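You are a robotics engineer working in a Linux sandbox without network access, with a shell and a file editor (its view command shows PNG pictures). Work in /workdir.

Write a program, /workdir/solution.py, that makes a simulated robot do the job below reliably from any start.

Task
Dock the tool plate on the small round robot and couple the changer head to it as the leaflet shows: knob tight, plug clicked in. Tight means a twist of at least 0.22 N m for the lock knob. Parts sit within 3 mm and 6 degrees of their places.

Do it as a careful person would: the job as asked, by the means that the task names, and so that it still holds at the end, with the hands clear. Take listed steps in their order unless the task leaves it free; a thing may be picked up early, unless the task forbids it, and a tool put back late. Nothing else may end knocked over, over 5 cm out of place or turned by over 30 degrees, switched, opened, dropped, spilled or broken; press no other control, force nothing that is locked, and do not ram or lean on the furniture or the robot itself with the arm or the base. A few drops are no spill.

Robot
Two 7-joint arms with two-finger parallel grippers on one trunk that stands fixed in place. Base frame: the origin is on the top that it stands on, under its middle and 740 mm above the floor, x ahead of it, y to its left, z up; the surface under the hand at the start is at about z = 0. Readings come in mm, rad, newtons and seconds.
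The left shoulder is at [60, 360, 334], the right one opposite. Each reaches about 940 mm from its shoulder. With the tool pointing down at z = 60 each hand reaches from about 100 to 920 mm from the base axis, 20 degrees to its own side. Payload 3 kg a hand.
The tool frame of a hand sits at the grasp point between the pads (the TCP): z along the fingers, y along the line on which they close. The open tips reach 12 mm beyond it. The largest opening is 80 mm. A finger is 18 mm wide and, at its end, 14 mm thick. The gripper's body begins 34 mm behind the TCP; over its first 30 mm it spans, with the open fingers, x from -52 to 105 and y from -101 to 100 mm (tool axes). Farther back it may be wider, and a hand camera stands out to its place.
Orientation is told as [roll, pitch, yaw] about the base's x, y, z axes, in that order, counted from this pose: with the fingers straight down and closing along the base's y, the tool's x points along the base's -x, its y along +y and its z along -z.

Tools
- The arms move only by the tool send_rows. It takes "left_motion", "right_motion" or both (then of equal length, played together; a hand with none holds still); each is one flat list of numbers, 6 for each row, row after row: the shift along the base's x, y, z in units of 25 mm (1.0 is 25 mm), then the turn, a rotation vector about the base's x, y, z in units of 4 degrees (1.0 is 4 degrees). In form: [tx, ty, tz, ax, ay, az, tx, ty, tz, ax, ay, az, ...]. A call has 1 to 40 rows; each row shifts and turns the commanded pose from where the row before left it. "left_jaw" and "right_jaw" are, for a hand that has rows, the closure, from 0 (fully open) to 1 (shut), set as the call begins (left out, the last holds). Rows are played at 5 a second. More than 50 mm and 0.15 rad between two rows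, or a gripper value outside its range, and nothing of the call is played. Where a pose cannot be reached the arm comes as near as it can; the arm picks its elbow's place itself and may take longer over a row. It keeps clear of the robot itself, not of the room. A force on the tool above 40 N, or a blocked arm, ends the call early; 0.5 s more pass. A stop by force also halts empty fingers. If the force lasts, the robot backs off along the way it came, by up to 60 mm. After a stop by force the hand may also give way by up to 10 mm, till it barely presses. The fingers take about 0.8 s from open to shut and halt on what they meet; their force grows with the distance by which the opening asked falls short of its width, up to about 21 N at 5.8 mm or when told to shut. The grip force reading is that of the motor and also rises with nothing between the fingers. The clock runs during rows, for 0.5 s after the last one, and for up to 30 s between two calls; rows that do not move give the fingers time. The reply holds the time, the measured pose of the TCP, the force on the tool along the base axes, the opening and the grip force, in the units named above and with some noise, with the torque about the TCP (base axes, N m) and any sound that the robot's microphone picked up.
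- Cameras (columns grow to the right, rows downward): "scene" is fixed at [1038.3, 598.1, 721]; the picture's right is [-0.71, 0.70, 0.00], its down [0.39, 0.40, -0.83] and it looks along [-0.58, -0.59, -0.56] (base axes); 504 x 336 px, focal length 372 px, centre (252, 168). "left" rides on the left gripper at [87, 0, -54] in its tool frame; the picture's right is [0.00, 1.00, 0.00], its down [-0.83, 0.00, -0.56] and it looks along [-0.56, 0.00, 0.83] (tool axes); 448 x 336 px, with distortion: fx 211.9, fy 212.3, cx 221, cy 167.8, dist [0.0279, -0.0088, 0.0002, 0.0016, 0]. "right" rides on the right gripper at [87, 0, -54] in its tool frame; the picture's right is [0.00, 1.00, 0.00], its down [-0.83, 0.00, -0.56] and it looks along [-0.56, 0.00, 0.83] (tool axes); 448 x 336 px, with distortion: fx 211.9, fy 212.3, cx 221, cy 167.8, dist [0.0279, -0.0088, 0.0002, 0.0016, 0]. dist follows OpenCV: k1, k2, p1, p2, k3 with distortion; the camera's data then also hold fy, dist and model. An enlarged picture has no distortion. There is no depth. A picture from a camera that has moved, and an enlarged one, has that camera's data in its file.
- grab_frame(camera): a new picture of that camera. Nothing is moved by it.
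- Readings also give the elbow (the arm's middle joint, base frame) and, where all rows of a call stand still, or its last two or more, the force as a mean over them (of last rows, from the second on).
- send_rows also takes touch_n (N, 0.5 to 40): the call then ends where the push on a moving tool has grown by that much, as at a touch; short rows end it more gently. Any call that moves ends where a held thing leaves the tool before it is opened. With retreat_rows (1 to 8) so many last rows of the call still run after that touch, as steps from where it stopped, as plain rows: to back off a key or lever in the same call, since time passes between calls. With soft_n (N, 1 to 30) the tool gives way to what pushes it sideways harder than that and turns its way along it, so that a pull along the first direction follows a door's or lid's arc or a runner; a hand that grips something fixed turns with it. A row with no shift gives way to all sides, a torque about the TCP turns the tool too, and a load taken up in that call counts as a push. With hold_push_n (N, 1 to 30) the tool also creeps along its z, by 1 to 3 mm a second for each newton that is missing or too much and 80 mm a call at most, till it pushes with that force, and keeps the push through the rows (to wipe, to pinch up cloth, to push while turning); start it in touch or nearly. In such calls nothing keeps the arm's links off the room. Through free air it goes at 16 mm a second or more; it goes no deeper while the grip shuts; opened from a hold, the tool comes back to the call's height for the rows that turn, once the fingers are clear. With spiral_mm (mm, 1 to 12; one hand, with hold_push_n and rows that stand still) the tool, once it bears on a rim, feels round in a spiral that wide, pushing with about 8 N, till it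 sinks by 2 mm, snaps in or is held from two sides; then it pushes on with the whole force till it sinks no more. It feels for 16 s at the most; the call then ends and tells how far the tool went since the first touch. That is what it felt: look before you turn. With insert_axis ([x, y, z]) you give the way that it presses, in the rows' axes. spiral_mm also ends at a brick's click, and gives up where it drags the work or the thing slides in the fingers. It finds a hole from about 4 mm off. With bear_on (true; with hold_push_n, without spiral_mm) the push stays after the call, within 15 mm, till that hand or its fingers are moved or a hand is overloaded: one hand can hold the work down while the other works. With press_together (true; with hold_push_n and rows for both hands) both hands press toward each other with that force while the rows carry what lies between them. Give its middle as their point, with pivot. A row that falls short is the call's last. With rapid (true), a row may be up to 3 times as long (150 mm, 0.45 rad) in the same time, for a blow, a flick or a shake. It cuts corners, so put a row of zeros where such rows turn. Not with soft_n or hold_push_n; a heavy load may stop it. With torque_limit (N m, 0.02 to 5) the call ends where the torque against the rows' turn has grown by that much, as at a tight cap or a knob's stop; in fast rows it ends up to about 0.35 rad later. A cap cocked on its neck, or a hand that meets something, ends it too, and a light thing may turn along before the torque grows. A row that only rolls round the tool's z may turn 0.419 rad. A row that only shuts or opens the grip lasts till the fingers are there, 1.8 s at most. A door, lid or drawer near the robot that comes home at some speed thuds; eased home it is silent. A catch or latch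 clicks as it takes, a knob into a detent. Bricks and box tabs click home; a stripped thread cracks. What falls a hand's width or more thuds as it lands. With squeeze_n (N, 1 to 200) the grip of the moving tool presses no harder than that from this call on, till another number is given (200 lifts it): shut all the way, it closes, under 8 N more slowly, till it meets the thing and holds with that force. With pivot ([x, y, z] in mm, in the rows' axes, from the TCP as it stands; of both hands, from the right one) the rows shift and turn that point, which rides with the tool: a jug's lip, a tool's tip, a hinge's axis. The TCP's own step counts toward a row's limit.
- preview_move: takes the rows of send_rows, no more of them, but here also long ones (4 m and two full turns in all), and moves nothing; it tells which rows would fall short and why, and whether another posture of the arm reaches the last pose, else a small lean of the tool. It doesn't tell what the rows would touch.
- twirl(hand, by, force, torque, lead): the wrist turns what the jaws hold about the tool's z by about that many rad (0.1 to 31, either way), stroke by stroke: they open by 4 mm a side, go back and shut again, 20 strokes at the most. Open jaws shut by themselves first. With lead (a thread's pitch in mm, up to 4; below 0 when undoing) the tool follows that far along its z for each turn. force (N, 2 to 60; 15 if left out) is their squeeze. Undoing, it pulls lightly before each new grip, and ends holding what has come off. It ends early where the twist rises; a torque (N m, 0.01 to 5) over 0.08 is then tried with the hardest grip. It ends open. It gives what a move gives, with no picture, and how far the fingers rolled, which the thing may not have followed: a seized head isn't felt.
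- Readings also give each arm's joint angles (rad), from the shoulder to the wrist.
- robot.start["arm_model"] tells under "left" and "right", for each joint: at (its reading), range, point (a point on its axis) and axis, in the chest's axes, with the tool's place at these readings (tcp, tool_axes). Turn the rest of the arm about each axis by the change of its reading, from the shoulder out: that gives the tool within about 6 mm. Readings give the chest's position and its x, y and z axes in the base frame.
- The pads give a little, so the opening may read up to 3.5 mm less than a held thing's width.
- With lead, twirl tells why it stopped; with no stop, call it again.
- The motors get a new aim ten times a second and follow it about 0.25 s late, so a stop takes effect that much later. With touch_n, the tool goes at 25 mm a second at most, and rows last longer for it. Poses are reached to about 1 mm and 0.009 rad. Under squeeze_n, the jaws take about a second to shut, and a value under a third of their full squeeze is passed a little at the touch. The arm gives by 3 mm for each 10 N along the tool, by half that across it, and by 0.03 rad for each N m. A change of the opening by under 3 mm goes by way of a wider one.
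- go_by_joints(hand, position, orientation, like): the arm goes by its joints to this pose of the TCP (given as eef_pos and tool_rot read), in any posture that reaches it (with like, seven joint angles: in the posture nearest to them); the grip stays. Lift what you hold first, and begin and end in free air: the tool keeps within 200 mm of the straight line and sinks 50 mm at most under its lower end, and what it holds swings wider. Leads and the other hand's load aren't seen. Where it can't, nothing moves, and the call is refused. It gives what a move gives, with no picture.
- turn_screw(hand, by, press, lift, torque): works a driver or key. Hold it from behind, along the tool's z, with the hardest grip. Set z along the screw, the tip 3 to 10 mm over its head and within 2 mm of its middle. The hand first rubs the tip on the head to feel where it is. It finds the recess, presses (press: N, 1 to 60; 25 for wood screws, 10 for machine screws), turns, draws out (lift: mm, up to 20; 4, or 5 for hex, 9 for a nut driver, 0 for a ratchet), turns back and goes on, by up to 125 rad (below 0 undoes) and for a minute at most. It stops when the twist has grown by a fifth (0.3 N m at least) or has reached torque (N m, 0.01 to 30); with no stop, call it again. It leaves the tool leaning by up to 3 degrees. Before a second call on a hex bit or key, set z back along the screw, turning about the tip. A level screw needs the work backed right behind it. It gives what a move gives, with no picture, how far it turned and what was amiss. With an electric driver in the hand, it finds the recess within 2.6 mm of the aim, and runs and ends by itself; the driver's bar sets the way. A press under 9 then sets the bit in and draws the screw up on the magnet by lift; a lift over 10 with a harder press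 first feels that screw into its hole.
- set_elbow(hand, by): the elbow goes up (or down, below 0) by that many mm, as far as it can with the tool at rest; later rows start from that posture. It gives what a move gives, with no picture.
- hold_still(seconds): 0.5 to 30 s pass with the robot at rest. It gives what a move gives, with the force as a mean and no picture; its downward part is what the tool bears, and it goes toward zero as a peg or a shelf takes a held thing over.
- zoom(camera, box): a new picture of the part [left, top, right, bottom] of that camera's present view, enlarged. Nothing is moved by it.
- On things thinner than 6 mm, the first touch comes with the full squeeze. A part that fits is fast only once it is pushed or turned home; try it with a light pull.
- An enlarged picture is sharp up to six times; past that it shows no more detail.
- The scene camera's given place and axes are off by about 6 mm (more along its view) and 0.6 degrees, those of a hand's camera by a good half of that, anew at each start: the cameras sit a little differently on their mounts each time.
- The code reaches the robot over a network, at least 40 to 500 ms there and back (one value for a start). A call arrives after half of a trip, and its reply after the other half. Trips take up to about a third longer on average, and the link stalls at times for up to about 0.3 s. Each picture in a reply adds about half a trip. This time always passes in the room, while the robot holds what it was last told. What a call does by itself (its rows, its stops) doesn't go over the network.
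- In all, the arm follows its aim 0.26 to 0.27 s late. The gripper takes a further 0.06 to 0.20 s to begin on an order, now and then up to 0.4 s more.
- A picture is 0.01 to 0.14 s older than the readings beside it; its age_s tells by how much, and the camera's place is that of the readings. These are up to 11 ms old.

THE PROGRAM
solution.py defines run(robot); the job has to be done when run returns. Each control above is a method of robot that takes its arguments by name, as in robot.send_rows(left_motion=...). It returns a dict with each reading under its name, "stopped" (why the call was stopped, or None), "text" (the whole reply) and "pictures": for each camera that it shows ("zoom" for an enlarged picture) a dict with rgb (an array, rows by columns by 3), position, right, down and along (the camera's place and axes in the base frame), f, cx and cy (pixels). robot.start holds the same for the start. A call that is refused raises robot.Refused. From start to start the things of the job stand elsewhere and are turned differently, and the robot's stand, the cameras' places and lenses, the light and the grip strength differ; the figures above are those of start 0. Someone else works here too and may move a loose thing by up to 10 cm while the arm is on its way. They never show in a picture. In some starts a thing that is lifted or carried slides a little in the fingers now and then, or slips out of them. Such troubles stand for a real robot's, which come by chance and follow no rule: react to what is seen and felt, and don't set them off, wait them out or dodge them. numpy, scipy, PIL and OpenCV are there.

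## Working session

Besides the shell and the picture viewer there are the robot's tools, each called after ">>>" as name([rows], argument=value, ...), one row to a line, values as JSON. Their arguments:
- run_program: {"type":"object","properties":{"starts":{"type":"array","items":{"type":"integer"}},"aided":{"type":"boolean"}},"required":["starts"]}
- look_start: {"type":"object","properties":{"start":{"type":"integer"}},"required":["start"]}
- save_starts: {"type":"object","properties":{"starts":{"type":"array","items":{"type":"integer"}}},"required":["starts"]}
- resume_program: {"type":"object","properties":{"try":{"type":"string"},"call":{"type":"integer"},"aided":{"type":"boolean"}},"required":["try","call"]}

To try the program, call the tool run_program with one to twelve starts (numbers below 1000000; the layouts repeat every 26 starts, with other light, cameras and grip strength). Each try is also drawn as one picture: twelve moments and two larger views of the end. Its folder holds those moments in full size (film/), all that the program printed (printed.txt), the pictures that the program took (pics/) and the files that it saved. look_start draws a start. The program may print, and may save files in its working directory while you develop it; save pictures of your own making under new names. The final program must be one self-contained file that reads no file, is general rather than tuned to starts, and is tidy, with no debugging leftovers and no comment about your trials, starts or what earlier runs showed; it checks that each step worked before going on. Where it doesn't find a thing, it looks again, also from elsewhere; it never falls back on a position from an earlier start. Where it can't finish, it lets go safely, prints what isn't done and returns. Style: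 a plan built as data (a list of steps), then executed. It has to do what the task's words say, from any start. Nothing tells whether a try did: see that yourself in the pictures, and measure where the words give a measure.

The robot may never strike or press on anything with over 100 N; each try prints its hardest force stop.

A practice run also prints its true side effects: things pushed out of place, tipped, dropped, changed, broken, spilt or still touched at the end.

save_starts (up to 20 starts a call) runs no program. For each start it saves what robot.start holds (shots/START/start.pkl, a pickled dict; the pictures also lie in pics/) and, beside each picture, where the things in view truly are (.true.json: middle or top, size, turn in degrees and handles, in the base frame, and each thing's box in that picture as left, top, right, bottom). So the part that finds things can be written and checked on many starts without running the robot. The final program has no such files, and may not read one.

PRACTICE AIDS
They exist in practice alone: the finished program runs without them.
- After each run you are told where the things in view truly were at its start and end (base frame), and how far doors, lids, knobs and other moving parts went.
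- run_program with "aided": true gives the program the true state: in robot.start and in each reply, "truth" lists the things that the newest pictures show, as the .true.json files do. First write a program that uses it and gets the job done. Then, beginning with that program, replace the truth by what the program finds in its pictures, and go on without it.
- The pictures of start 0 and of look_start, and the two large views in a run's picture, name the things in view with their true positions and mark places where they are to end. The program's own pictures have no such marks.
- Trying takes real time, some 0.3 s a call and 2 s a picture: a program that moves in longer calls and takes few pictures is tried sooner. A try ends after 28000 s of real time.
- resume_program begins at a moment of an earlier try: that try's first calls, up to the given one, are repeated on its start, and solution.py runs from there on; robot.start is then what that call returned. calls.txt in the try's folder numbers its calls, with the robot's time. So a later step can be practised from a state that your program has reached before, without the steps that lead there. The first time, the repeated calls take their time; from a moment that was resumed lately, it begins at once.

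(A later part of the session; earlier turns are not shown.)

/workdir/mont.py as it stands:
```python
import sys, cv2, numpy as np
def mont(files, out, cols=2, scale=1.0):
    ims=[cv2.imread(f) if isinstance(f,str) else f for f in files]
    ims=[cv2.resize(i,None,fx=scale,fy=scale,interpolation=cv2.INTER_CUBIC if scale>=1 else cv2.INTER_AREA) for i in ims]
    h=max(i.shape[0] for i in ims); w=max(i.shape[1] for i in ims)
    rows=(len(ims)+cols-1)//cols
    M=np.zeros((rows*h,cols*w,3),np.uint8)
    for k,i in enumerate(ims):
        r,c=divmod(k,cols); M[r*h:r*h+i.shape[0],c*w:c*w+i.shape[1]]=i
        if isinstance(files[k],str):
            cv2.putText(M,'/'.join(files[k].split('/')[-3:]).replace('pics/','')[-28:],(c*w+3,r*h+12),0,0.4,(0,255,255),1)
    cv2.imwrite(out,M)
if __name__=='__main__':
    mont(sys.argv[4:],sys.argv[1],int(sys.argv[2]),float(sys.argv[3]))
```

```bash
cd /workdir && sed -n 1,330p src/6_job.py
```

```text
# ----------------------------------------------------------------------------------------- job

@dataclass(frozen=True)
class Step:
    """Bring a part to its seat on a base.

    `seat` is where its foot ends up, `depth` how far it sinks to get there, and `proud` how far
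    above the seat it comes to rest before it is screwed or pressed home.
    """
    action: str
    part: str
    base: str
    seat: tuple
    depth: float
    proud: float = 0


PLAN = [
    Step("set_in", "blue post", "round robot", (-38, 0, 88), 12),
    Step("set_in", "orange post", "round robot", (38, 0, 88), 12),
    Step("set_in", "plate", "round robot", (0, 0, 124), 13),
    Step("set_in", "pin 1", "plate", (*PIN_HOLES[0], 4), 12),
    Step("set_in", "pin 2", "plate", (*PIN_HOLES[1], 4), 12),
    Step("set_in", "head", "plate", (0, 0, 16), 38),
    Step("screw_on", "knob", "head", (0, 0, 26), 12, proud=8),
    Step("click_in", "plug", "head", (64, 0, 16), 10, proud=4),
]
SEARCH_ORDER = ("holder", "plate", "head", "knob", "plug", "blue post", "orange post", "pin 1", "pin 2")
ATTEMPTS = 12
TRIES_PER_GRIP = 2
SURE = 0.5
THREAD_PITCH = 1.25
SNUG_TWIST, LEAST_TWIST, AIMED_TWIST = 0.15, 0.26, 0.35
HOLD_DOWN = 8


def kind_of(key):
    return key.rstrip(" 12")


class Job:
    """Carries out the plan, checking each step by touch and by eye."""

    def __init__(self, robot):
        readings = dict(robot.start)
        self.arms = [Arm(robot, side, readings) for side in ("left", "right")]
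        self.scene = Camera(robot, "scene")
        self.world = World(self.arms)
        self.things = self.world.things
        self.held = self.held_key = self.grip = None
        self.last_seen, self.mirages, self.on_thread, self.setbacks = {}, [], False, 0

    # Getting about.

    def travel(self, arm, goal, opening=None, onward=None):
        """Take a clear path to a state, from which another can be reached. False if there is none."""
        held = self.held if arm is self.arm else None
        for states in self.world.routes(arm, goal, opening or arm.opening, [self.held_key], held)[:2]:
            whole = states if onward is None else np.vstack([states, spaced([goal, onward], 30)[1:]])
            self.make_room(arm, whole)
            if arm.can_play(whole):
                self.arm = arm
                self.follow(arm, states, opening)
                if length(arm.state[:3] - goal[:3]) > 10:
                    raise Trouble("the arm fell short of its goal")
                return True
        return False

    def follow(self, arm, states, opening=None):
        """Play a path. Near the table's edge, lift the elbow before it strays and feel the way."""
        while len(states):
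            count = self.world.rows_on_course(arm, states)
            if count < min(3, len(states)):
                arm.lift_elbow()
                count = max(self.world.rows_on_course(arm, states), 2)
            risky = self.world.overhang(arm.postures(states[:count])) > 2 * OVERHANG
            count = np.r_[risky != risky[0], True].argmax()
            self.checked(arm.play(states[:count], opening, **({"touch_n": 10} if risky[0] else {})))
            states = states[count:]
        self.world.note_free(arm.silhouette(OVERHANG + 5))

    def visit(self, viewpoints):
        """Go to the best viewpoint that can be got to. False if there is none."""
        return any(self.travel(choice.arm, choice.state, 80) for choice in viewpoints[:6])

    def approach(self, choices, height, opening=None):
        """Go to some height above the best choice that can be got to, and return that choice."""
        for choice in choices[:8]:
            if self.travel(choice.arm, raised(choice.state, height), choice.grip.opening if choice.grip else opening,
                           choice.state):
                return choice
            self.world.failures.append(choice)
        return None

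    def other(self, arm):
        return self.arms[arm is self.arms[0]]

    def make_room(self, arm, states):
        """Take the other arm, as far as can be, clear of these states and of the way on to the work."""
        over_work = arm.unwound([[*self.centre[:2], 220, yaw, 0] for yaw in (0, 90, 180, 270)])
        onward = np.linspace(np.r_[states[-1, :2], 240, states[-1, 3:]], over_work[0], 5)
        idle, needed, wanted = self.other(arm), arm.balls(arm.track(states)), arm.postures([*onward, *over_work])
        gap, later_gap = (self.world.gap_between(idle.balls(idle.joints), balls)[0] for balls in (needed, wanted))
        if min(gap, later_gap) < ARM_GAP and not self.park(idle, needed, wanted, ARM_GAP) and gap < ARM_GAP - 15:
            self.park(idle, needed, wanted, gap + 12)

    def park(self, arm, needed, wanted, least_gap):
        """Take an empty hand out of the way of some postures of the other arm. False if there is no way out."""
        standing = self.other(arm).balls(self.other(arm).joints)
        passing_gap = min(least_gap, self.world.gap_between(arm.balls(arm.joints), standing)[0] - 15)
        for choice in self.world.parkings(arm, needed, wanted, least_gap)[:6]:
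            for route in self.world.routes(arm, choice.state, arm.opening, [self.held_key]):
                if self.world.gap_between(arm.postures(route), standing).min() > passing_gap and arm.can_play(route):
                    self.follow(arm, route)
                    if self.world.gap_between(arm.balls(arm.joints), needed)[0] < ARM_GAP:
                        arm.lift_elbow()
                    return True
        return False

    def holds(self):
        return abs(self.arm.opening - self.grip.width) < 4.5

    def checked(self, reply):
        if self.held and not self.holds():
            raise Trouble(f"the {self.held_key} has left the fingers")
        if reply["stopped"]:
            raise Trouble(reply["stopped"])

    def rise(self):
        self.checked(self.arm.shift(HOVER * UP, 20))

    # Looking.

    def overviews(self):
        """Wide pictures: from where the cameras are, then from each hand as it turns round higher up."""
        yield [self.scene.take(), *(arm.look() for arm in self.arms)]
        for arm, turn in itertools.product(self.arms, (-140, -70, 0, 70, 140)):
            start = arm.commanded
            goal = arm.unwound([*start[:2], 400, arm.azimuth(start) + turn, 0])
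            self.checked(arm.play(spaced([start, np.r_[goal[:3], start[3:]], goal], 30)[1:], touch_n=10))
            yield [arm.look()]

    def find_work(self):
        """Note where the round robot stands, with more doubt of a place that failed. Returns the pictures."""
        failed = self.centre if self.things else np.full(3, np.inf)
        self.things.clear()
        overviews, drums = [], []
        for views in self.overviews():
            overviews += views
            for drum in itertools.chain(*map(find_drums, views)):
                drum.score -= 0.3 * (length(drum.pose[:3, 3] - failed) < 60)
                drums.append(drum)
            if any(drum.score > SURE for drum in drums):
                break
        if not drums:
            raise Trouble("the round robot is not to be seen")
        self.things["round robot"] = max(drums, key=by_score)
        return overviews

    def prepare(self):
        """Find the round robot, survey the table round it, and tune both hand cameras on its rings."""
        overviews = self.find_work()
        self.world.note_free(overviews[0].eye[None])
        for view in overviews:
            self.note_table(view)
        self.arm = min(self.arms, key=lambda arm: abs(length(self.centre - arm.shoulder * (1, 1, 0)) - 500))
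        views = [view for azimuth in self.compass(4) for view in self.survey(azimuth)]
        self.note_leaflet(overviews + views)
        for arm in (self.arm, self.other(self.arm)):
            self.calibrate(arm)
        self.note_leaflet(overviews[1:] + views, self.things.get("leaflet"))
        for key in SEARCH_ORDER:
            self.things.update({key: part for part in self.sightings(key, views)[:1] if part.score > SURE})

    @property
    def centre(self):
        return self.things["round robot"].pose[:3, 3] * (1, 1, 0)

    def compass(self, count):
        """Directions all round, in an order that the wrist can follow without unwinding."""
        azimuths = [self.arm.unwound([*self.centre, 360 * i / count, 0])[3] for i in range(count)]
        return sorted(azimuths, key=lambda yaw: yaw * np.sign(np.mean(azimuths) - self.arm.state[3] + 1e-6))

    def panorama(self, viewpoints):
        """Two pictures side by side from the best of some viewpoints."""
        if not self.visit(viewpoints):
            return []
        views = [self.arm.look_at_pixel((column, 0), 1.75) for column in (0, self.arm.camera.size[0])]
        for view in views:
            self.note_table(view)
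        return views

    def survey(self, azimuth, radius=270, distance=480):
        """Pictures of the table, looking outward from the round robot."""
        return self.panorama(self.world.viewpoints(self.arms, self.arm, self.centre + radius * direction(azimuth), distance,
                                                   yaws=azimuth + np.array([0, -20, 20]), pitches=(0, 12, -12)))

    def note_table(self, view):
        """Widen the known table by what a picture shows of it, less the doubt that grows with distance."""
        for border in table_region(view):
            points = view.at_height(border[::4, 0], 0)
            doubt = 5 + 0.012 * length(points - view.eye) ** 2 / view.eye[2]
            points += doubt[:, None] * unit(self.centre - points)
            self.world.table = hull_of(self.world.table, points[doubt < 60, :2])

    def note_leaflet(self, views, known=None):
        others = self.world.others("leaflet")
        leaflet = known or find_leaflet(views, self.centre, others)
        if leaflet:
            self.things["leaflet"] = refine(leaflet, views, [10, 10, 0, 0, 0, 3], others, reaches=(6, 3))

    def calibrate(self, arm):
        """Look at the rings from several sides to learn how the camera sits on the hand."""
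        known, top = self.things["round robot"], self.centre + 100 * UP
        for distance in (300, 380, 250):
            if self.visit(self.world.viewpoints([arm], arm, top, distance, ["round robot"])):
                views = [arm.look(top, 150)]
                found = find_rings(self.centre, views[0])
                if found:
                    break
        else:
            raise Trouble("the round robot's rings are not to be seen")
        top = moved(found.pose, 100 * UP)
        for azimuth, distance, pitch in zip(self.compass(4), (150, 210, 150, 210), (0, 20, 20, 0)):
            if self.visit(self.world.viewpoints([arm], arm, top, distance, yaws=azimuth + np.array([0, -25, 25]),
                                                pitches=(pitch, pitch - 15))):
                views.append(arm.look(top, 65))
        found = tune_camera(found, views)
        if found.score < SURE:
            raise Trouble("the camera could not be tuned on the rings")
        if known.name == "drum":
            self.things["round robot"] = found
        else:
            arm.set_bias(known.pose[:3, 3] - found.pose[:3, 3])

    def sightings(self, key, views, may_lie=False, guess=None):
        """Where these pictures may show a part, the likeliest first. Places where a grip found nothing count less."""
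        others = self.world.others(key)
        found = [thing for view in views for thing in search(kind_of(key), view, others, may_lie)]
        found += [judged(guess, view, others) for view in views if guess]
        for thing in found:
            thing.score -= 0.15 * sum(length(thing.middle - place) < 15 for place in self.mirages)
        return best_first(found)

    def forget(self, key):
        if key in self.things:
            self.last_seen[key] = self.things.pop(key).middle

    def outlooks(self, key):
        """Pictures from more and more places: where the part was last seen, then all round."""
        if key in self.last_seen:
            for distance, yaws in ((320, YAWS[::2]), (400, self.arm.state[3] + np.array([120, 150, 180, 210, 240]))):
                yield self.panorama(self.world.viewpoints(self.arms, self.arm, self.last_seen[key] * (1, 1, 0), distance,
                                                          ["round robot"], yaws))
        for count, radius, distance in ((4, 200, 480), (7, 170, 340), (7, 430, 400)):
            for azimuth in self.compass(count):
                if self.world.beyond(self.centre + radius * direction(azimuth), self.world.table) < 0:
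                    yield self.survey(azimuth, radius, distance)

    def guesses(self, step):
        """Where a missing part may be: in its seat if it was lost there, else where pictures suggest."""
        seat = self.seat_of(step) @ pose(step.proud * UP)
        if step.part in self.last_seen and length((self.last_seen[step.part] - seat[:3, 3])[:2]) < 15:
            yield Thing(kind_of(step.part), seat)
        tried = []
        for views in self.outlooks(step.part):
            for guess in self.sightings(step.part, views, may_lie=True):
                if guess.score > 0.33 and all(length(guess.middle - place) > 20 for place in tried):
                    tried.append(guess.middle)
                    yield guess

    def inspect(self, key, guess):
        """Take a close look at where a part may be, and note how it rests there. False if it is not there."""
        world = self.world.with_thing(key, guess)
        if not self.visit(world.viewpoints(self.arms, self.arm, guess.middle, 200, [key])):
            return False
        view = self.arm.look(guess.middle, min(guess.shape.radius, 70) + 30)
        found = [part for part in self.sightings(key, [view], True, guess) if part.score > SURE]
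        self.things.update({key: part for part in found[:1]})
        return bool(found)

    def find(self, step):
        """Make sure that a part's place is known."""
        if step.part not in self.things and not any(self.inspect(step.part, guess) for guess in self.guesses(step)):
            self.mirages.clear()
            raise DeadEnd(f"the {step.part} is not to be seen")

    def look_again(self, key):
        """Measure a loose part from close by, unless it is hidden. One that has gone is forgotten."""
        part, others = self.things[key], self.world.others(key)
        view = self.arm.look(part.middle, min(part.shape.radius, 70) + 22)
        if visible_share(part, view, others) > 0.3:
            part = self.things[key] = judged(slide(part, view, 14, others), view, others)
            if part.score < 0.45:
                self.forget(key)
                raise Trouble(f"the {key} is not where it was")
        return part

    def look_in_hand(self):
        """Measure how the held part lies in the fingers. Returns the picture."""
        tool = self.arm.tool
        part = self.held.at(tool @ self.held.pose)
        view = self.arm.look(part.middle, min(part.shape.radius, 40) + 18)
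        view.hand.shape = hand_shape(round(max(self.arm.opening, self.grip.width + 1)), False)
        part = fit_in_hand(part, view, tool)
        if part.score < 0.25:
            raise Trouble(f"the {self.held_key} cannot be made out in the fingers")
        self.held = in_hand(part, tool)
        return view

    # Picking up and setting down.

    def seat_of(self, step):
        return self.things[step.base].pose @ pose(step.seat)

    def grasps(self, step, world):
        """A part that is to be screwed on has to be in line with the hand."""
        return world.grasps(step.part, self.seat_of(step), self.arm, 3 if step.action == "screw_on" else 90)

    def fetch(self, step):
        """Get the part into a grip from which it can be seated."""
        for turn in range(6):
            self.find(step)
            choices = self.grasps(step, self.world)
            choice = self.approach(choices, HOVER)
            if choice:
                self.pick(step.part, choice)
                if choice.direct:
                    return
```

```bash
cd /workdir && sed -n 330,630p src/6_job.py
```

```text
                    return
                self.set_down(step)
            elif not choices or turn > 1:
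                self.push_clear(step)
        raise Trouble(f"no good grip on the {step.part}")

    def pick(self, key, choice):
        arm, planned = self.arm, self.things[key]

        def grasp_on(part):
            state = state_of(part.pose @ inverse(planned.pose) @ tool_poses(choice.state)[0])
            return np.r_[state[:3], choice.state[3] + wrapped(state[3] - choice.state[3]), choice.state[4]]

        state = grasp_on(self.look_again(key))
        self.world.failures.append(choice)
        if not np.isfinite(self.world.rate(arm, state[None], choice.grip.opening, [key], margin=1.2)[0]):
            raise Trouble(f"the {key} stands too close to something for this grip")
        arm.settle(raised(state, HOVER - 8), 1.2)
        self.checked(arm.glide(state, 5, touch_n=6))
        part = self.look_again(key)
        state = grasp_on(part)
        if length(state[:2] - arm.state[:2]) > 7:
            raise Trouble(f"the {key} has moved")
        arm.settle(state, 0.7)
        arm.set_opening(0)
        grip = replace(choice.grip, width=max(arm.opening, 8)) if choice.grip.rough else choice.grip
        if abs(arm.opening - grip.width) > 4:
            arm.set_opening(grip.opening)
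            self.mirages.append(part.middle)
            self.forget(key)
            raise Trouble(f"the fingers did not close on the {key}")
        self.world.failures.pop()
        self.held, self.held_key, self.grip, self.setbacks = in_hand(part, arm.tool), key, grip, 0
        self.held.pose[1, 3] -= moved(self.held.pose, grip.tips * UP)[1]
        self.rise()

    def bring(self, seat, height):
        """Carry the held part to that height above a pose. Returns the hand state for the pose itself, if any."""
        choice = self.approach(self.world.placings(self.arm, self.held_key, self.held, self.grip, seat, 0.3), height)
        return choice.state if choice else None

    def state_for(self, seat, like):
        """The hand state, near a given one, that puts the held part at a pose."""
        held, tool = self.held.pose, tool_poses(like)[0]
        seat = tool @ in_hand(self.held.at(seat), tool).pose
        state = state_of(seat @ inverse(held))
        state[3] = like[3] + wrapped(state[3] - like[3])
        state[:3] += seat[:3, 3] - (tool_poses(state)[0] @ held)[:3, 3]
        return state

    def foot_height(self):
        return (self.arm.tool @ self.held.pose)[2, 3]

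    def let_go(self, at=None):
        self.things[self.held_key] = self.held.at(self.arm.tool @ self.held.pose if at is None else at)
        self.held = self.held_key = None
        self.arm.set_opening(min(self.grip.width + 12, 80))
        self.rise()

    def put_at(self, place):
        """Set the held part down on the table at a pose. False if that cannot be reached."""
        state = self.bring(place, 30)
        if state is None:
            return False
        key, measurable = self.held_key, not self.grip.rough and self.setbacks < TRIES_PER_GRIP
        if measurable:
            self.look_in_hand()
            state = self.state_for(place, state)
        self.arm.glide(raised(state, -4), 2, touch_n=3)
        self.let_go(place)
        if not measurable:
            self.forget(key)
        return True

    def set_down(self, step):
        """Put the held part on a free spot of the table, where it can be gripped better."""
        key, fallbacks = self.held_key, []
        for place in self.world.free_places(key):
            if self.world.placings(self.arm, key, self.held, self.grip, place, 0.3):
                later = self.grasps(step, self.world.with_thing(key, self.held.at(place)))
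                if later and later[0].direct and self.put_at(place):
                    return
                fallbacks += [place] * bool(later)
        if not any(self.put_at(place) for place in fallbacks[:6]):
            raise DeadEnd(f"no place to set the {key} down")

    def push_clear(self, step):
        """Slide a part that has no room round it for the hand."""
        key, part = step.part, self.things[step.part]
        flat = upright(part) and part.shape.size[2] < part.shape.size[0]
        choice = self.approach(self.world.pushes(key, self.seat_of(step), self.arm), HOVER, 0.1) if flat else None
        if choice is None:
            self.mirages.append(part.middle)
            self.forget(key)
            raise Trouble(f"the {key} is out of reach")
        self.world.failures.append(choice)
        self.checked(self.arm.glide(choice.state, 5, touch_n=6))
        self.arm.shift(choice.shift, 4, touch_n=15)
        self.things[key] = part.at(pose((self.arm.state[:3] - choice.state[:3] - choice.slack) * (1, 1, 0)) @ part.pose)
        self.arm.shift(-4 * unit(choice.shift), 4)
        self.rise()
        if not self.inspect(key, self.things[key]):
            self.forget(key)

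    # Seating.

    def line_up(self, step):
        """Bring the part just above its seat. Returns the hand state that would seat it."""
        if self.held and self.setbacks >= TRIES_PER_GRIP:
            self.set_down(step)
        if not self.held:
            self.fetch(step)
        state = self.bring(self.seat_of(step), step.depth + 22)
        if state is None:
            self.set_down(step)
            raise Trouble(f"the {step.part} has to be gripped anew")
        self.checked(self.arm.glide(raised(state, step.depth + 11), 8, touch_n=5))
        view = self.look_in_hand()
        self.adjust(step.base, view, [self.held.at(self.arm.tool @ self.held.pose)])
        state = self.state_for(self.seat_of(step), state)
        self.checked(self.arm.glide(raised(state, step.depth + 4), 8, touch_n=5))
        self.arm.settle(raised(state, step.depth + 4))
        return state

    def adjust(self, key, view, hiding=()):
        """Correct a seated thing's place by a picture, if that shows it well."""
        others = [*self.world.others(key, self.held_key), *hiding]
        thing = self.things[key]
        if len(outline(thing, view, others)[0]) > 45:
            found = refine(thing, [view], [0.7, 0.7, 0, 0, 0, 0.4], others, reaches=(5, 3, 2))
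            if found.score > SURE:
                self.things[key] = found

    def lower(self, step, state, force):
        """Lower the part till it comes to rest, feeling for the hole if need be."""
        arm, level = self.arm, self.seat_of(step)[2, 3] + step.proud
        arm.clicked = False
        arm.shift((state[2] + step.proud - 4 - arm.state[2]) * UP, 2, touch_n=force)
        if self.foot_height() > level + 1.6:
            arm.play([arm.commanded] * 3, hold_push_n=12, spiral_mm=3, insert_axis=[0, 0, -1])
        if not self.holds():
            raise Trouble(f"the {step.part} has left the fingers")
        if self.foot_height() > level + 1.6 and not arm.clicked:
            raise Trouble(f"the {step.part} stops {self.foot_height() - level:.0f} mm short")

    def release(self, state):
        """Take all force off a seated part, and leave it."""
        self.arm.ease_off()
        self.arm.settle(np.r_[state[:2], self.arm.state[2], state[3:]], 0.6)
        self.let_go()

    def set_in(self, step):
        state = self.line_up(step)
        self.lower(step, state, 8)
        self.release(state)
        self.confirm(step)

    def screw_on(self, step):
        """Start the knob on the stud and turn it till the twist is reached with the knob down on the head."""
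        if not self.on_thread:
            self.lower(step, self.line_up(step), 4)
            self.things[step.part], self.held, self.held_key = self.held.at(self.seat_of(step)), None, None
            self.on_thread = True
        else:
            self.return_to_knob(step)
        arm, axis = self.arm, self.seat_of(step)[:3, 3] + (GRIPS["knob"][0].tips + FINGER_TIP[2]) * UP
        for _ in range(5):
            reply = arm.call("twirl", hand=arm.side, by=25, lead=THREAD_PITCH, torque=SNUG_TWIST)
            arm.trust_readings(1.0)
            arm.settle(np.r_[axis[:2], axis[2] + 2, arm.easy_yaw(), 0], 0.8)
            if reply["stopped"]:
                break
        twist, excess = self.tighten(), self.feel_top(self.things[step.part])
        if twist < LEAST_TWIST or abs(excess) > 1.8:
            self.on_thread = -3 < excess < step.proud - 2.5
            if not self.on_thread:
                self.forget(step.part)
            raise Trouble(f"the knob bore {twist:.2f} N m, and its top is {excess:.1f} mm above its place")
        print(f"knob: tightened with {twist:.2f} N m")

    def tighten(self):
        """Turn the knob slowly, pressing down so that the plate stays on its posts. Returns the twist that it bore."""
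        arm, grip, twists = self.arm, GRIPS["knob"][0], [0.0, 0.0]
        arm.set_opening(0)
        if abs(arm.opening - grip.width) < 4:
            arm.shift(-GIVE_PER_NEWTON * HOLD_DOWN * UP, 1.2)
            while len(twists) < 16 and np.mean(twists[-2:]) < AIMED_TWIST:
                self.checked(arm.play([arm.commanded - [0, 0, 0, 1.5, 0]] * 3))
                twists.append(arm.readings[arm.side + "_ft_torque"][2])
        arm.set_opening(grip.opening)
        arm.trust_readings(1.0)
        return np.convolve(twists, [0.5, 0.5], "valid").max()

    def return_to_knob(self, step):
        choices = [choice for choice in self.grasps(step, self.world) if choice.state[4] == 0]
        choice = self.approach(choices, HOVER)
        if choice is None:
            raise Trouble("the knob is out of reach")
        self.checked(self.arm.glide(raised(choice.state, 3), 5, touch_n=6))

    def feel_top(self, part):
        """How much higher than expected the lowest edge of the shut fingers finds a part's top."""
        arm, state = self.arm, self.arm.commanded
        turn = tool_poses(state)[0, :3, :3]
        tip = FINGER_TIP * (np.clip(-10 * turn[2, 0], -0.9, 0.9), 0, 1)
        state[:3] = np.r_[part.middle[:2], part.skin[:, 2].max()] - turn @ tip
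        self.checked(arm.glide(raised(state, 18), 10))
        arm.set_opening(1)
        arm.glide(raised(state, -6), 1.5, touch_n=3)
        excess = arm.state[2] - state[2]
        self.rise()
        return excess

    def click_in(self, step):
        """Press the plug home, a little harder each time, till it is heard to click."""
        state = self.line_up(step)
        self.lower(step, state, 6)
        for force in (15, 22, 30):
            if not self.arm.clicked:
                self.arm.glide(raised(state, -GIVE_PER_NEWTON * force - 0.5), 1, touch_n=force)
        self.release(state)
        self.confirm(step)

    def sees_seated(self, step):
        """Whether a picture from here shows a part in its seat. Its place is noted in any case."""
        key, seat = step.part, self.seat_of(step)
        part, others = Thing(kind_of(key), seat), self.world.others(key)
        view = self.arm.look(part.middle, min(part.shape.radius, 60) + 15)
        slack = [1.5, 1.5, 0, 0, 0, 0 if part.name in ROUND_PARTS else 1.5]
        found = max((judged(guess, view, others, slack) for guess in (part, slide(part, view, 2, others))), key=by_score)
        seen = found.score > 0.36 and length(found.pose[:2, 3] - seat[:2, 3]) < 3
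        self.things[key] = found if seen else part
        return seen

    def confirm(self, step):
        """Check that a part sits in its seat: a round one by its click or its height, a flat one by eye."""
        key, seated = step.part, self.sees_seated(step)
        part = self.things[key]
        if part.name in ROUND_PARTS:
            seated = (step.action == "click_in" and self.arm.clicked) or abs(self.feel_top(part)) < 2.5
        else:
            for turn in (90, -90):
                yaws = self.arm.state[3] + turn + np.array([0, -30, 30, 180])
                if not seated and self.visit(self.world.viewpoints([self.arm], self.arm, part.middle, 190, [key], yaws)):
                    seated = self.sees_seated(step)
        if not seated:
            self.forget(key)
            raise Trouble(f"the {key} does not sit in its place")

    # The whole job.

    def recover(self):
        """After trouble: note a part that has left the fingers, and get the hand up and clear."""
        arm = self.arm
        self.setbacks += 1
        if self.held and not self.holds():
            self.things[self.held_key] = self.held.at(arm.tool @ self.held.pose)
            self.forget(self.held_key)
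            self.held = self.held_key = None
        cramped = not np.isfinite(self.world.rate(arm, arm.state[None], arm.opening, [self.held_key], self.held, 20)[0])
        if cramped or arm.state[2] < 65:
            arm.shift(HOVER * UP, 10, touch_n=15)

    def attempt(self, label, action, *arguments, tries=ATTEMPTS):
        """Do something, recovering from trouble and trying again. False if it never works."""
        self.world.failures.clear()
        spent = 0
        while spent < tries:
            try:
                if spent:
                    self.recover()
                action(*arguments)
                return True
            except Trouble as trouble:
                print(f"{label}: {trouble}")
                spent += trouble.weight
        return False

    def stand_back(self):
        """Put down whatever is still held, and take both hands away from the work."""
        self.recover()
        if self.held and not any(self.put_at(place) for place in self.world.free_places(self.held_key)[:12]):
            self.arm.shift(-self.arm.state[2] * UP, 5, touch_n=4)
            self.let_go()
        other = self.other(self.arm)
        if "round robot" in self.things and not self.park(self.arm, *[other.balls(other.joints)] * 2, ARM_GAP):
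            self.rise()


def run(robot):
    job, remaining = Job(robot), list(PLAN)
    try:
        if job.attempt("survey", job.prepare, tries=3):
            while remaining and job.attempt(remaining[0].part, getattr(job, remaining[0].action), remaining[0]):
                print(f"{remaining.pop(0).part}: done")
    finally:
        job.attempt("hands clear", job.stand_back, tries=2)
        print("Not done: " + ", ".join(step.part for step in remaining) if remaining else "The job is done.")
```

```bash
cd /workdir && cat dev/core.py dev/wrap.py dev/a42.py tr.sh; ls runs | head -100; df -h /workdir | tail -1
```

```text
import glob,pickle,json,time,sys
sys.path.insert(0,'/workdir')
for f in sorted(glob.glob('/workdir/src/*.py')): exec(compile(open(f).read(),f,'exec'))
from mont import mont
def overlay(view,things,others=(),k=2,crop=None,label=None):
    im=cv2.resize(view.rgb[...,::-1].astype(np.uint8),None,fx=k,fy=k,interpolation=cv2.INTER_CUBIC)
    for t in things:
        _,px,_=outline(t,view,[o for o in list(others)+list(things) if o is not t])
        for u in px: cv2.circle(im,(int(((u[0]+.5)*k-.5)*16),int(((u[1]+.5)*k-.5)*16)),12,(0,255,0) if 'plug' not in t.name else (255,0,255),-1,cv2.LINE_AA,4)
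    if crop is not None:
        c=(view.project(things[0].middle)*k).astype(int); im=cv2.getRectSubPix(im,(2*crop,2*crop),(float(c[0]),float(c[1])))
    if label: cv2.putText(im,label,(4,16),0,.5,(0,255,255),1)
    return im
def tp(l):
    T=np.eye(4); T[:3,:3]=l['R']; T[:3,3]=l['p']; return T
exec(open('/workdir/dev/truth.py').read())
class LR:
    def __init__(s,start): s.start=start
class Log:
    def __init__(s,run):
        s.dir='/workdir/runs/'+run; s.L=pickle.load(open(s.dir+'/log.pkl','rb')); s.r=LR(s.L['start'])
        s.cams={c:Camera(s.r,c) for c in ('scene','left','right')}; s.V=s.L['views']
    def view(s,i,own=True):
        v=s.V[i]; c=s.cams[v['cam']]
        if own: c=copy.copy(c); c.mount=v['mount'].copy(); c.bias=v['bias'].copy()
        hand=Thing('hand',v['tool'],hand_shape(round(v['opening']),False)) if v['tool'] is not None else None
        return View(v['pic'],c,hand)
    def things(s,i): return {k:Thing(n,p) for k,(n,p) in s.V[i]['things'].items()}
    def held(s,i):
        v=s.V[i]; return Thing(kind_of(v['held'][0]),v['tool']@v['held'][1]) if v['held'] else None
    def truth(s,i): return true_things([s.V[i]['truth']])
def brief(x):
    return '%s@%s y%.1f t%.1f s%.2f'%(x.name,x.pose[:3,3].round(1).tolist(),heading(x.pose[:2,0]),angle_between(x.pose[:3,2],UP),x.score)
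def show(ims,out='v/a.png',cols=3):
    h=max(i.shape[0] for i in ims); w=max(i.shape[1] for i in ims); rows=(len(ims)+cols-1)//cols
    M=np.zeros((rows*h,cols*w,3),np.uint8)
    for n,i in enumerate(ims): M[n//cols*h:n//cols*h+i.shape[0],n%cols*w:n%cols*w+i.shape[1]]=i
    cv2.imwrite('/workdir/'+out,M)
class Mock:
    """kinematic stand-in: rows are played exactly"""
    class Refused(Exception): pass
    def __init__(s,start): s.start=start; s.job=None
    def preview_move(s,**k): return {'text':''}
    def send_rows(s,**k):
        h='left' if 'left_motion' in k else 'right'; arm=[a for a in s.job.arms if a.side==h][0]; T=arm.aim.copy()
        for r in np.reshape(k[h+'_motion'],(-1,6)): T[:3,3]+=25*r[:3]; T[:3,:3]=Rotation.from_rotvec(4*r[3:],degrees=True).as_matrix()@T[:3,:3]
        st=arm.unwound(state_of(T),arm.joints[6]+np.radians(np.reshape(k[h+'_motion'],(-1,6))[:,5].sum()*4)*arm.roll_sign); q=arm.solve(st[None])[0][0]
        print('   move',h,len(k[h+'_motion'])//6,st.round().tolist())
        out={h+'_eef_pos':T[:3,3]-arm.camera.bias,h+'_tool_rot':Rotation.from_matrix((T@TOOL_DOWN)[:3,:3]).as_euler('xyz'),h+'_joint angles':q,'stopped':None,'text':''}
        if h+'_jaw' in k: out[h+'_gripper_width']=80*(1-k[h+'_jaw'])
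        return out
def job_at(L,name,t):
    S=min([s for s in L.L['snaps'] if s['name']==name],key=lambda s:abs(s['t']-t)); r=Mock(L.L['start']); j=r.job=Job(r)
    j.arms[0].readings.update(S['readings']); j.things.update({k:Thing(n,p) for k,(n,p) in S['things'].items()}); j.world.table=S['table']; j.world.known_free=S['free']
    for a in j.arms:
        a.camera.mount,a.camera.bias=S['cams'][a.side]; a.aim=a.tool
        if a.side==S['arm']: j.arm=a
    if S['held']: j.held_key=S['held'][0]; j.held=Thing(kind_of(j.held_key),S['held'][1]); j.grip=Grip(**S['held'][2]) if isinstance(S['held'][2],dict) else GRIPS[j.held.name][S['held'][2]]
    return j
def step_of(k): return [s for s in PLAN if s.part==k][0]
Mock.set_elbow=lambda s,**k:{'stopped':None}
def why(w,arm,states,opening,skip=(),held=None):
    """one word for each state"""
    out=[]
    q,ok=arm.solve(states); balls=arm.balls(q); tools=tool_poses(states); hand=hand_shape(round(opening))
    for i,s in enumerate(states):
        sl=np.r_[np.minimum(q[i]-arm.limits[:,0],arm.limits[:,1]-q[i])-[0,0,0,.04,0,0,.06],q[i,3]-.5]
        if not ok[i]: out.append('reach'); continue
        if sl.min()<.03: out.append('q%d'%(sl.argmin()+1)); continue
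        back=inverse(tools[i]); G={}
        for t in w.others(*skip):
            p=t.skin; G['hand-'+t.name]=hand.distance(moved(back,p)).min()
            if held is not None: G['held-'+t.name]=held.distance(moved(back,p)).min()
            p=p[length(p[:,:2]-arm.shoulder[:2])>190]
            if len(p): G['link-'+t.name]=(length(balls[i,FOREARM][:,None]-p).min(1)-BALL_RADII[FOREARM]).min()
        G['self']=(hand.distance(moved(back,balls[i,UPPER_ARM]))-BALL_RADII[UPPER_ARM]).min(); G['floor']=moved(tools[i],hand.corners)[:,2].min()
        k=min(G,key=G.get); oh=w.overhang(balls[i:i+1])[0]; out.append(('%s%.0f'%(k,G[k]) if G[k]<25 else '.')+('/oh%.0f'%oh if oh>5 else ''))
    return ' '.join(out)

# ======================= DEV WRAPPER
import pickle, time, traceback
LOG=dict(views=[],snaps=[],moves=[]); T0=time.time(); LOGF=open('dev.txt','w'); CUR={}
def dprint(*a):
    t=CUR['job'].arms[0].readings['time_s'] if 'job' in CUR else 0
    print('%6.1f'%t,*a,file=LOGF,flush=True)
class Spy:
    def __init__(s,r): s._r=r; s.start=r.start; s.Refused=r.Refused; s.truth=r.start.get('truth')
    def __getattr__(s,n):
        f=getattr(s._r,n)
        def g(**k):
            r=f(**k)
            if n=='zoom':
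                j=CUR['job']; h=k['camera']; a=[a for a in j.arms if a.side==h]
                LOG['views'].append(dict(cam=h,pic=r['pictures']['zoom'],truth=r.get('truth'),tag='/'.join(STACK[-3:]),tool=a[0].tool if a else None,opening=a[0].opening if a else None,mount=a[0].camera.mount.copy() if a else np.zeros(6),bias=a[0].camera.bias.copy() if a else np.zeros(3),things={k:(t.name,t.pose.copy()) for k,t in j.things.items()},held=(j.held_key,j.held.pose.copy()) if j.held else None))
                dprint('      pic',len(LOG['views'])-1,h)
            elif n=='preview_move':
                if 'fall short' in r['text']: dprint('      preview:',r['text'][:230].replace('\n',' '))
            else:
                h='left' if ('left_motion' in k or k.get('hand')=='left') else 'right'
                LOG['moves'].append((n,h,k,{a:b for a,b in r.items() if a not in ('pictures','truth')}))
                extra=[l for l in r['text'].split('\n') if not l.startswith(('left_','right_','chest','time_s','stopped','left joints','right joints'))]
                dprint('     ',n[:5],h[0],len(k.get(h+'_motion',[]))//6,{a:(round(b,2) if isinstance(b,float) else b) for a,b in k.items() if 'motion' not in a},r[h+'_eef_pos'],np.degrees(r[h+'_tool_rot']).round(1).tolist(),'F',r[h+'_force'],*(['tz',r[h+'_ft_torque'][2],r[h+'_grasp_force']] if STACK[-1:]==['tighten'] else []),'w',r[h+'_gripper_width'],'q',np.round(r[h+'_joint angles'],1).tolist() if n!='send_rows' or len(k.get(h+'_motion',[]))>60 else '','TOUCH' if 'changed by as much' in (r['stopped'] or '') else (r['stopped'] or '').replace('stopped in ','')[:130],str(extra)[:300] if extra else '')
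            return r
        return g
STACK=[]
def brief(x):
    if isinstance(x,Thing): return '%s@%s y%.1f t%.1f s%.2f'%(x.name,x.pose[:3,3].round(1).tolist(),heading(x.pose[:2,0]),angle_between(x.pose[:3,2],UP),x.score)
    if isinstance(x,Step): return x.part
    if isinstance(x,Arm): return x.side
    if isinstance(x,Choice): return '%s c%.0f %s w%s d%s'%(x.arm.side,x.cost,x.state.round().tolist(),x.grip and x.grip.width,x.direct)
    if isinstance(x,(str,int,float)): return x
    return ''
def traced(name):
    f=getattr(Job,name)
    def g(self,*a,**k):
        CUR['job']=self; STACK.append(name); dprint(' '*len(STACK)+name,*[brief(x) for x in a]); c0=time.process_time()
        rd=self.arms[0].readings
        LOG['snaps'].append(dict(name=name,t=rd['time_s'],args=[brief(x) for x in a],readings={k:v for k,v in rd.items() if k not in ('pictures','truth','arm_model','text')},things={k:(t.name,t.pose.copy()) for k,t in self.things.items()},held=(self.held_key,self.held.pose.copy(),dict(self.grip.__dict__)) if self.held else None,table=self.world.table,free=self.world.known_free,arm=self.arm.side,cams={x.side:(x.camera.mount.copy(),x.camera.bias.copy()) for x in self.arms}))
        try:
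            r=f(self,*a,**k); note=''
            if name=='look_in_hand': note='%s lean %.1f'%(brief(self.held),lean(self.held))
            if name=='calibrate': note='%s mount %s bias %s'%(brief(self.things['round robot']),a[0].camera.mount.round(2),a[0].camera.bias.round(2))
            if name=='look_again': note=brief(r)
            if name=='adjust': note=brief(self.things[a[0]])
            if name=='confirm': note='%s seat %s'%(brief(self.things[a[0].part]),self.seat_of(a[0])[:3,3].round(1))
            if name=='lower': note='foot %.1f seat %.1f'%(self.foot_height(),self.seat_of(a[0])[2,3])
            if name=='prepare': note='; '.join(brief(self.things[k]) if k in self.things else k+' MISSING' for k in SEARCH_ORDER)
            if name=='inspect': note=brief(self.things[a[0]]) if r else 'NOT THERE'
            if name=='find_work': note=brief(self.things['round robot'])
            if name=='feel_top': note='%.2f'%r
            if name=='approach': note=brief(r) if r else 'NONE of %d'%len(a[0])
            if name=='note_leaflet': note=brief(self.things.get('leaflet'))
            if note or time.process_time()-c0>3: dprint(' '*len(STACK)+'=>',name,note,'cpu %.1f'%(time.process_time()-c0))
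            return r
        except Trouble as t:
            dprint(' '*len(STACK)+'TROUBLE',name,t); raise
        finally: STACK.pop()
    setattr(Job,name,g)
for n in 'prepare survey note_leaflet find_work tighten calibrate inspect approach feel_top stand_back park find look_again look_in_hand fetch pick set_down push_clear line_up adjust lower set_in screw_on click_in confirm recover let_go carry_out'.split(): 
    if hasattr(Job,n): traced(n)
_run=run
def run(robot):
    try: _run(Spy(robot))
    except Exception: dprint(traceback.format_exc()); print(traceback.format_exc()[-200:])
    finally:
        LOG['start']=robot.start; pickle.dump(LOG,open('log.pkl','wb')); import resource; print('cpu %.0f s %d MB'%(time.process_time(),resource.getrusage(0).ru_maxrss/1024))
exec(open('/workdir/dev/core.py').read())
import os,re
pat=sys.argv[1:] or ['013','014','015','016','017','022']
n=0
for r in sorted(sum([glob.glob('runs/%s_*'%p) for p in pat],[])):
    if not os.path.exists(r+'/log.pkl'): continue
    n+=1; L=Log(os.path.basename(r))
    for nm,h,k,rep in L.L['moves']:
        m=re.search(r'the (left|right) (.*?) (leant|struck|hit|bumped|rubbed)[^\n]*',rep['text'])
        if m or 'blocked' in (rep['stopped'] or ''):
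            S=[s for s in L.L['snaps'] if s['t']<rep['time_s']][-1]
            print(r[5:],rep['time_s'],S['name'],nm,h,np.round(rep[h+'_eef_pos']),np.degrees(rep[h+'_tool_rot']).round(),'q',np.round(rep[h+'_joint angles'],2),'elb',np.round(rep[h+'_elbow']),m.group(0)[:70] if m else rep['stopped'][20:90])
print(n,'runs')
#!/bin/bash
# usage: tr.sh run_start [from] [to]
awk -v a=${2:-0} -v b=${3:-99999} '/Traceback/{exit} $1+0>=a && $1+0<=b' runs/$1/dev.txt | sed -E "s/send_ //; s/ \{\}//; s/(left|right)_jaw/jaw/; s/'//g; s/ +/ /g; s/ q *$//" | cut -c1-${W:-200}
002_start0
003_start3
004_start3
005_start3
006_start3
007_start7
008_start12
009_start0
009_start4
010_start0
010_start2
010_start4
011_start0
011_start2
011_start4
012_start1
012_start10
012_start11
012_start12
012_start2
012_start3
012_start4
012_start5
012_start6
012_start7
012_start8
012_start9
013_start1
013_start10
013_start11
013_start13
013_start14
013_start15
013_start16
013_start2
013_start4
013_start6
013_start7
013_start9
014_start26
014_start29
014_start30
014_start31
014_start33
014_start34
014_start36
014_start38
014_start40
014_start43
014_start44
014_start45
015_start33
015_start36
015_start40
015_start43
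015_start52
015_start54
015_start55
015_start57
015_start58
015_start60
015_start64
015_start70
016_start33
016_start53
016_start56
016_start57
016_start58
016_start59
016_start61
016_start62
016_start63
016_start65
016_start66
016_start70
017_start33
017_start59
017_start61
017_start67
017_start68
017_start69
017_start71
017_start78
017_start80
017_start81
017_start84
017_start86
018_start71
019_start71
020_start71
021_start71
022_start33
022_start67
022_start69
022_start79
022_start80
022_start82
022_start83
022_start87
022_start88
/dev/vda        252G  5.5G   76G   7% /
```

```bash
cd /workdir && W=260 ./tr.sh 022_start91 0 45; ls runs/022_start91 runs/022_start91/film; python3 dev/a42.py 017 022
```

```text
 0.0 prepare
 0.0 find_work
 0.0 pic 0 scene
 0.0 pic 1 left
 0.0 pic 2 right
 0.0 => find_work drum@[398.4, -81.3, -0.0] y0.0 t0.0 s0.79 cpu 6.6
 0.0 survey 2.842170943040401e-14
 0.0 park right 35
 0.0 r 5 [539.4, -360.5, 470.5] [0.1, 0.0, 0.0] F [0.0, -0.3, -0.3] w 80.1
 11.4 l 8 {jaw: 0.0} [519.4, -26.0, 371.2] [0.0, -12.0, -19.8] F [-0.9, -0.4, 0.2] w 79.8
 14.4 pic 3 left
 14.4 pic 4 left
 14.4 survey -89.99999999999997
 14.4 park left 35
 14.4 l 6 [604.9, 162.4, 470.7] [-0.1, 0.0, -19.9] F [1.3, 0.5, 0.5] w 79.8
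 18.6 r 10 {jaw: 0.0} [399.5, -356.7, 403.9] [0.1, 12.1, -70.1] F [-0.4, -1.4, -0.8] w 80.1
 21.9 pic 5 right
 21.9 pic 6 right
 21.9 survey -179.99999999999997
 21.9 r 20 {jaw: 0.0} [371.9, -201.8, 403.5] [0.0, -0.6, 62.1] F [0.0, -0.1, -0.3] w 80.1 q [0.5, -0.7, -0.1, 2.5, -0.0, 1.3, -0.6] 
 28.4 set_e r 0 {hand: right, by: 80} [372.1, -202.0, 403.5] [0.0, -0.6, 61.9] F [-1.0, 0.0, 0.6] w 80.1 q [0.5, -0.7, -0.1, 2.5, -0.0, 1.3, -0.6] [right hand out of reach, approached as far as the arm can: row 1]
 29.6 r 2 {jaw: 0.0} [362.8, -186.5, 404.0] [0.1, -2.1, 75.9] F [0.0, 0.2, -0.2] w 80.1
 30.9 set_e r 0 {hand: right, by: 80} [362.8, -186.5, 404.0] [0.0, -2.1, 75.9] F [0.0, 0.4, -0.4] w 80.1 q [0.6, -0.7, -0.1, 2.5, -0.0, 1.3, -0.8] [right hand out of reach, approached as far as the arm can: row 1]
 32.1 r 2 {jaw: 0.0} [354.0, -170.8, 404.5] [-0.3, -3.2, 89.7] F [0.5, -0.2, 0.0] w 80.1
 33.4 set_e r 0 {hand: right, by: 80} [354.0, -170.9, 404.4] [-0.3, -3.3, 89.5] F [0.8, 0.4, -0.7] w 80.1 q [0.7, -0.7, -0.1, 2.5, -0.0, 1.3, -1.0] [right hand out of reach, approached as far as the arm can: row 1]
 34.6 r 2 {jaw: 0.0} [347.3, -155.0, 404.0] [0.2, -4.5, 103.9] F [-0.8, 0.3, -0.3] w 80.1
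 35.9 set_e r 0 {hand: right, by: 80} [347.2, -155.2, 404.3] [0.1, -4.7, 103.8] F [0.1, 0.2, 0.5] w 80.1 q [0.8, -0.7, -0.2, 2.5, -0.0, 1.3, -1.2] [right hand out of reach, approached as far as the arm can: row 1]
 37.0 r 2 {jaw: 0.0} [341.4, -145.2, 402.8] [0.1, -5.4, 113.2] F [0.8, 0.7, 0.3] w 80.1 q row 2 (right hand): the arm was blocked; the commanded pose is now the measured one [the right forearm leant on something, up to 21 N, stops so far: 1]
 39.3 TROUBLE survey stopped in row 2 (right hand): the arm was blocked; the commanded pose is now the measured one
 39.3 TROUBLE prepare stopped in row 2 (right hand): the arm was blocked; the commanded pose is now the measured one
 39.3 recover
 39.3 prepare
 39.3 find_work
 39.3 pic 7 scene
 39.3 pic 8 left
 39.3 pic 9 right
 39.3 l 22 {touch_n: 10} [605.2, 161.6, 400.2] [0.1, -0.2, -159.9] F [0.4, 0.1, 0.2] w 79.8 q [0.1, 0.1, 0.2, 1.8, -0.0, 1.3, -2.4] [stops so far: 1]
runs/022_start91:
calls.txt
dev.txt
film
film.png
log.pkl
pics
printed.txt
solution.py

runs/022_start91/film:
00_0s.png
01_29s.png
02_54s.png
03_77s.png
04_122s.png
05_158s.png
06_214s.png
07_268s.png
08_337s.png
09_419s.png
10_558s.png
11_726s.png
017_start81 310.4 look_again send_rows left [765.  43.  17.] [ -0. -25.  33.] q [ 0.93  1.21 -0.64  1.3   0.3   0.6   1.05] elb [288. 134. 384.] the left forearm leant on something, up to 6 N
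017_start81 311.6 look_again send_rows left [764.  44.  17.] [  0. -25.  33.] q [ 0.93  1.21 -0.64  1.3   0.3   0.6   1.05] elb [288. 134. 384.] the left forearm leant on something, up to 6 N
017_start81 312.5 look_again send_rows left [763.  42.  17.] [  0. -25.  33.] q [ 0.94  1.21 -0.63  1.3   0.3   0.6   1.05] elb [287. 131. 382.] the left forearm leant on something, up to 9 N
017_start81 314.2 look_again send_rows left [763.  42.  17.] [  0. -25.  33.] q [ 0.94  1.21 -0.64  1.3   0.3   0.6   1.05] elb [288. 132. 388.] the left forearm leant on something, up to 7 N
017_start81 315.5 look_again send_rows left [762.  41.  71.] [  0. -25.  33.] q [ 0.97  1.1  -0.66  1.36  0.28  0.64  1.03] elb [277. 136. 421.] the left forearm leant on something, up to 7 N
022_start33 318.9 look_again send_rows right [ 74. 209.  30.] [  0. -25.  60.] q [ 2.    0.67 -0.52  2.25 -0.75 -0.12  1.35] elb [  -9. -112.  536.] the right forearm leant on something, up to 5 N
022_start33 321.1 look_again send_rows right [ 73. 208.  50.] [  0. -25.  60.] q [ 1.98  0.6  -0.5   2.28 -0.75 -0.08  1.32] elb [   1. -128.  552.] ght hand): the arm was blocked (arm near the robot's body); the comman
022_start91 39.3 survey send_rows right [ 341. -145.  403.] [  0.  -5. 113.] q [ 0.75 -0.67 -0.12  2.51  0.02  1.27 -1.32] elb [ -29. -457.  632.] the right forearm leant on something, up to 21 N
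24 runs
```

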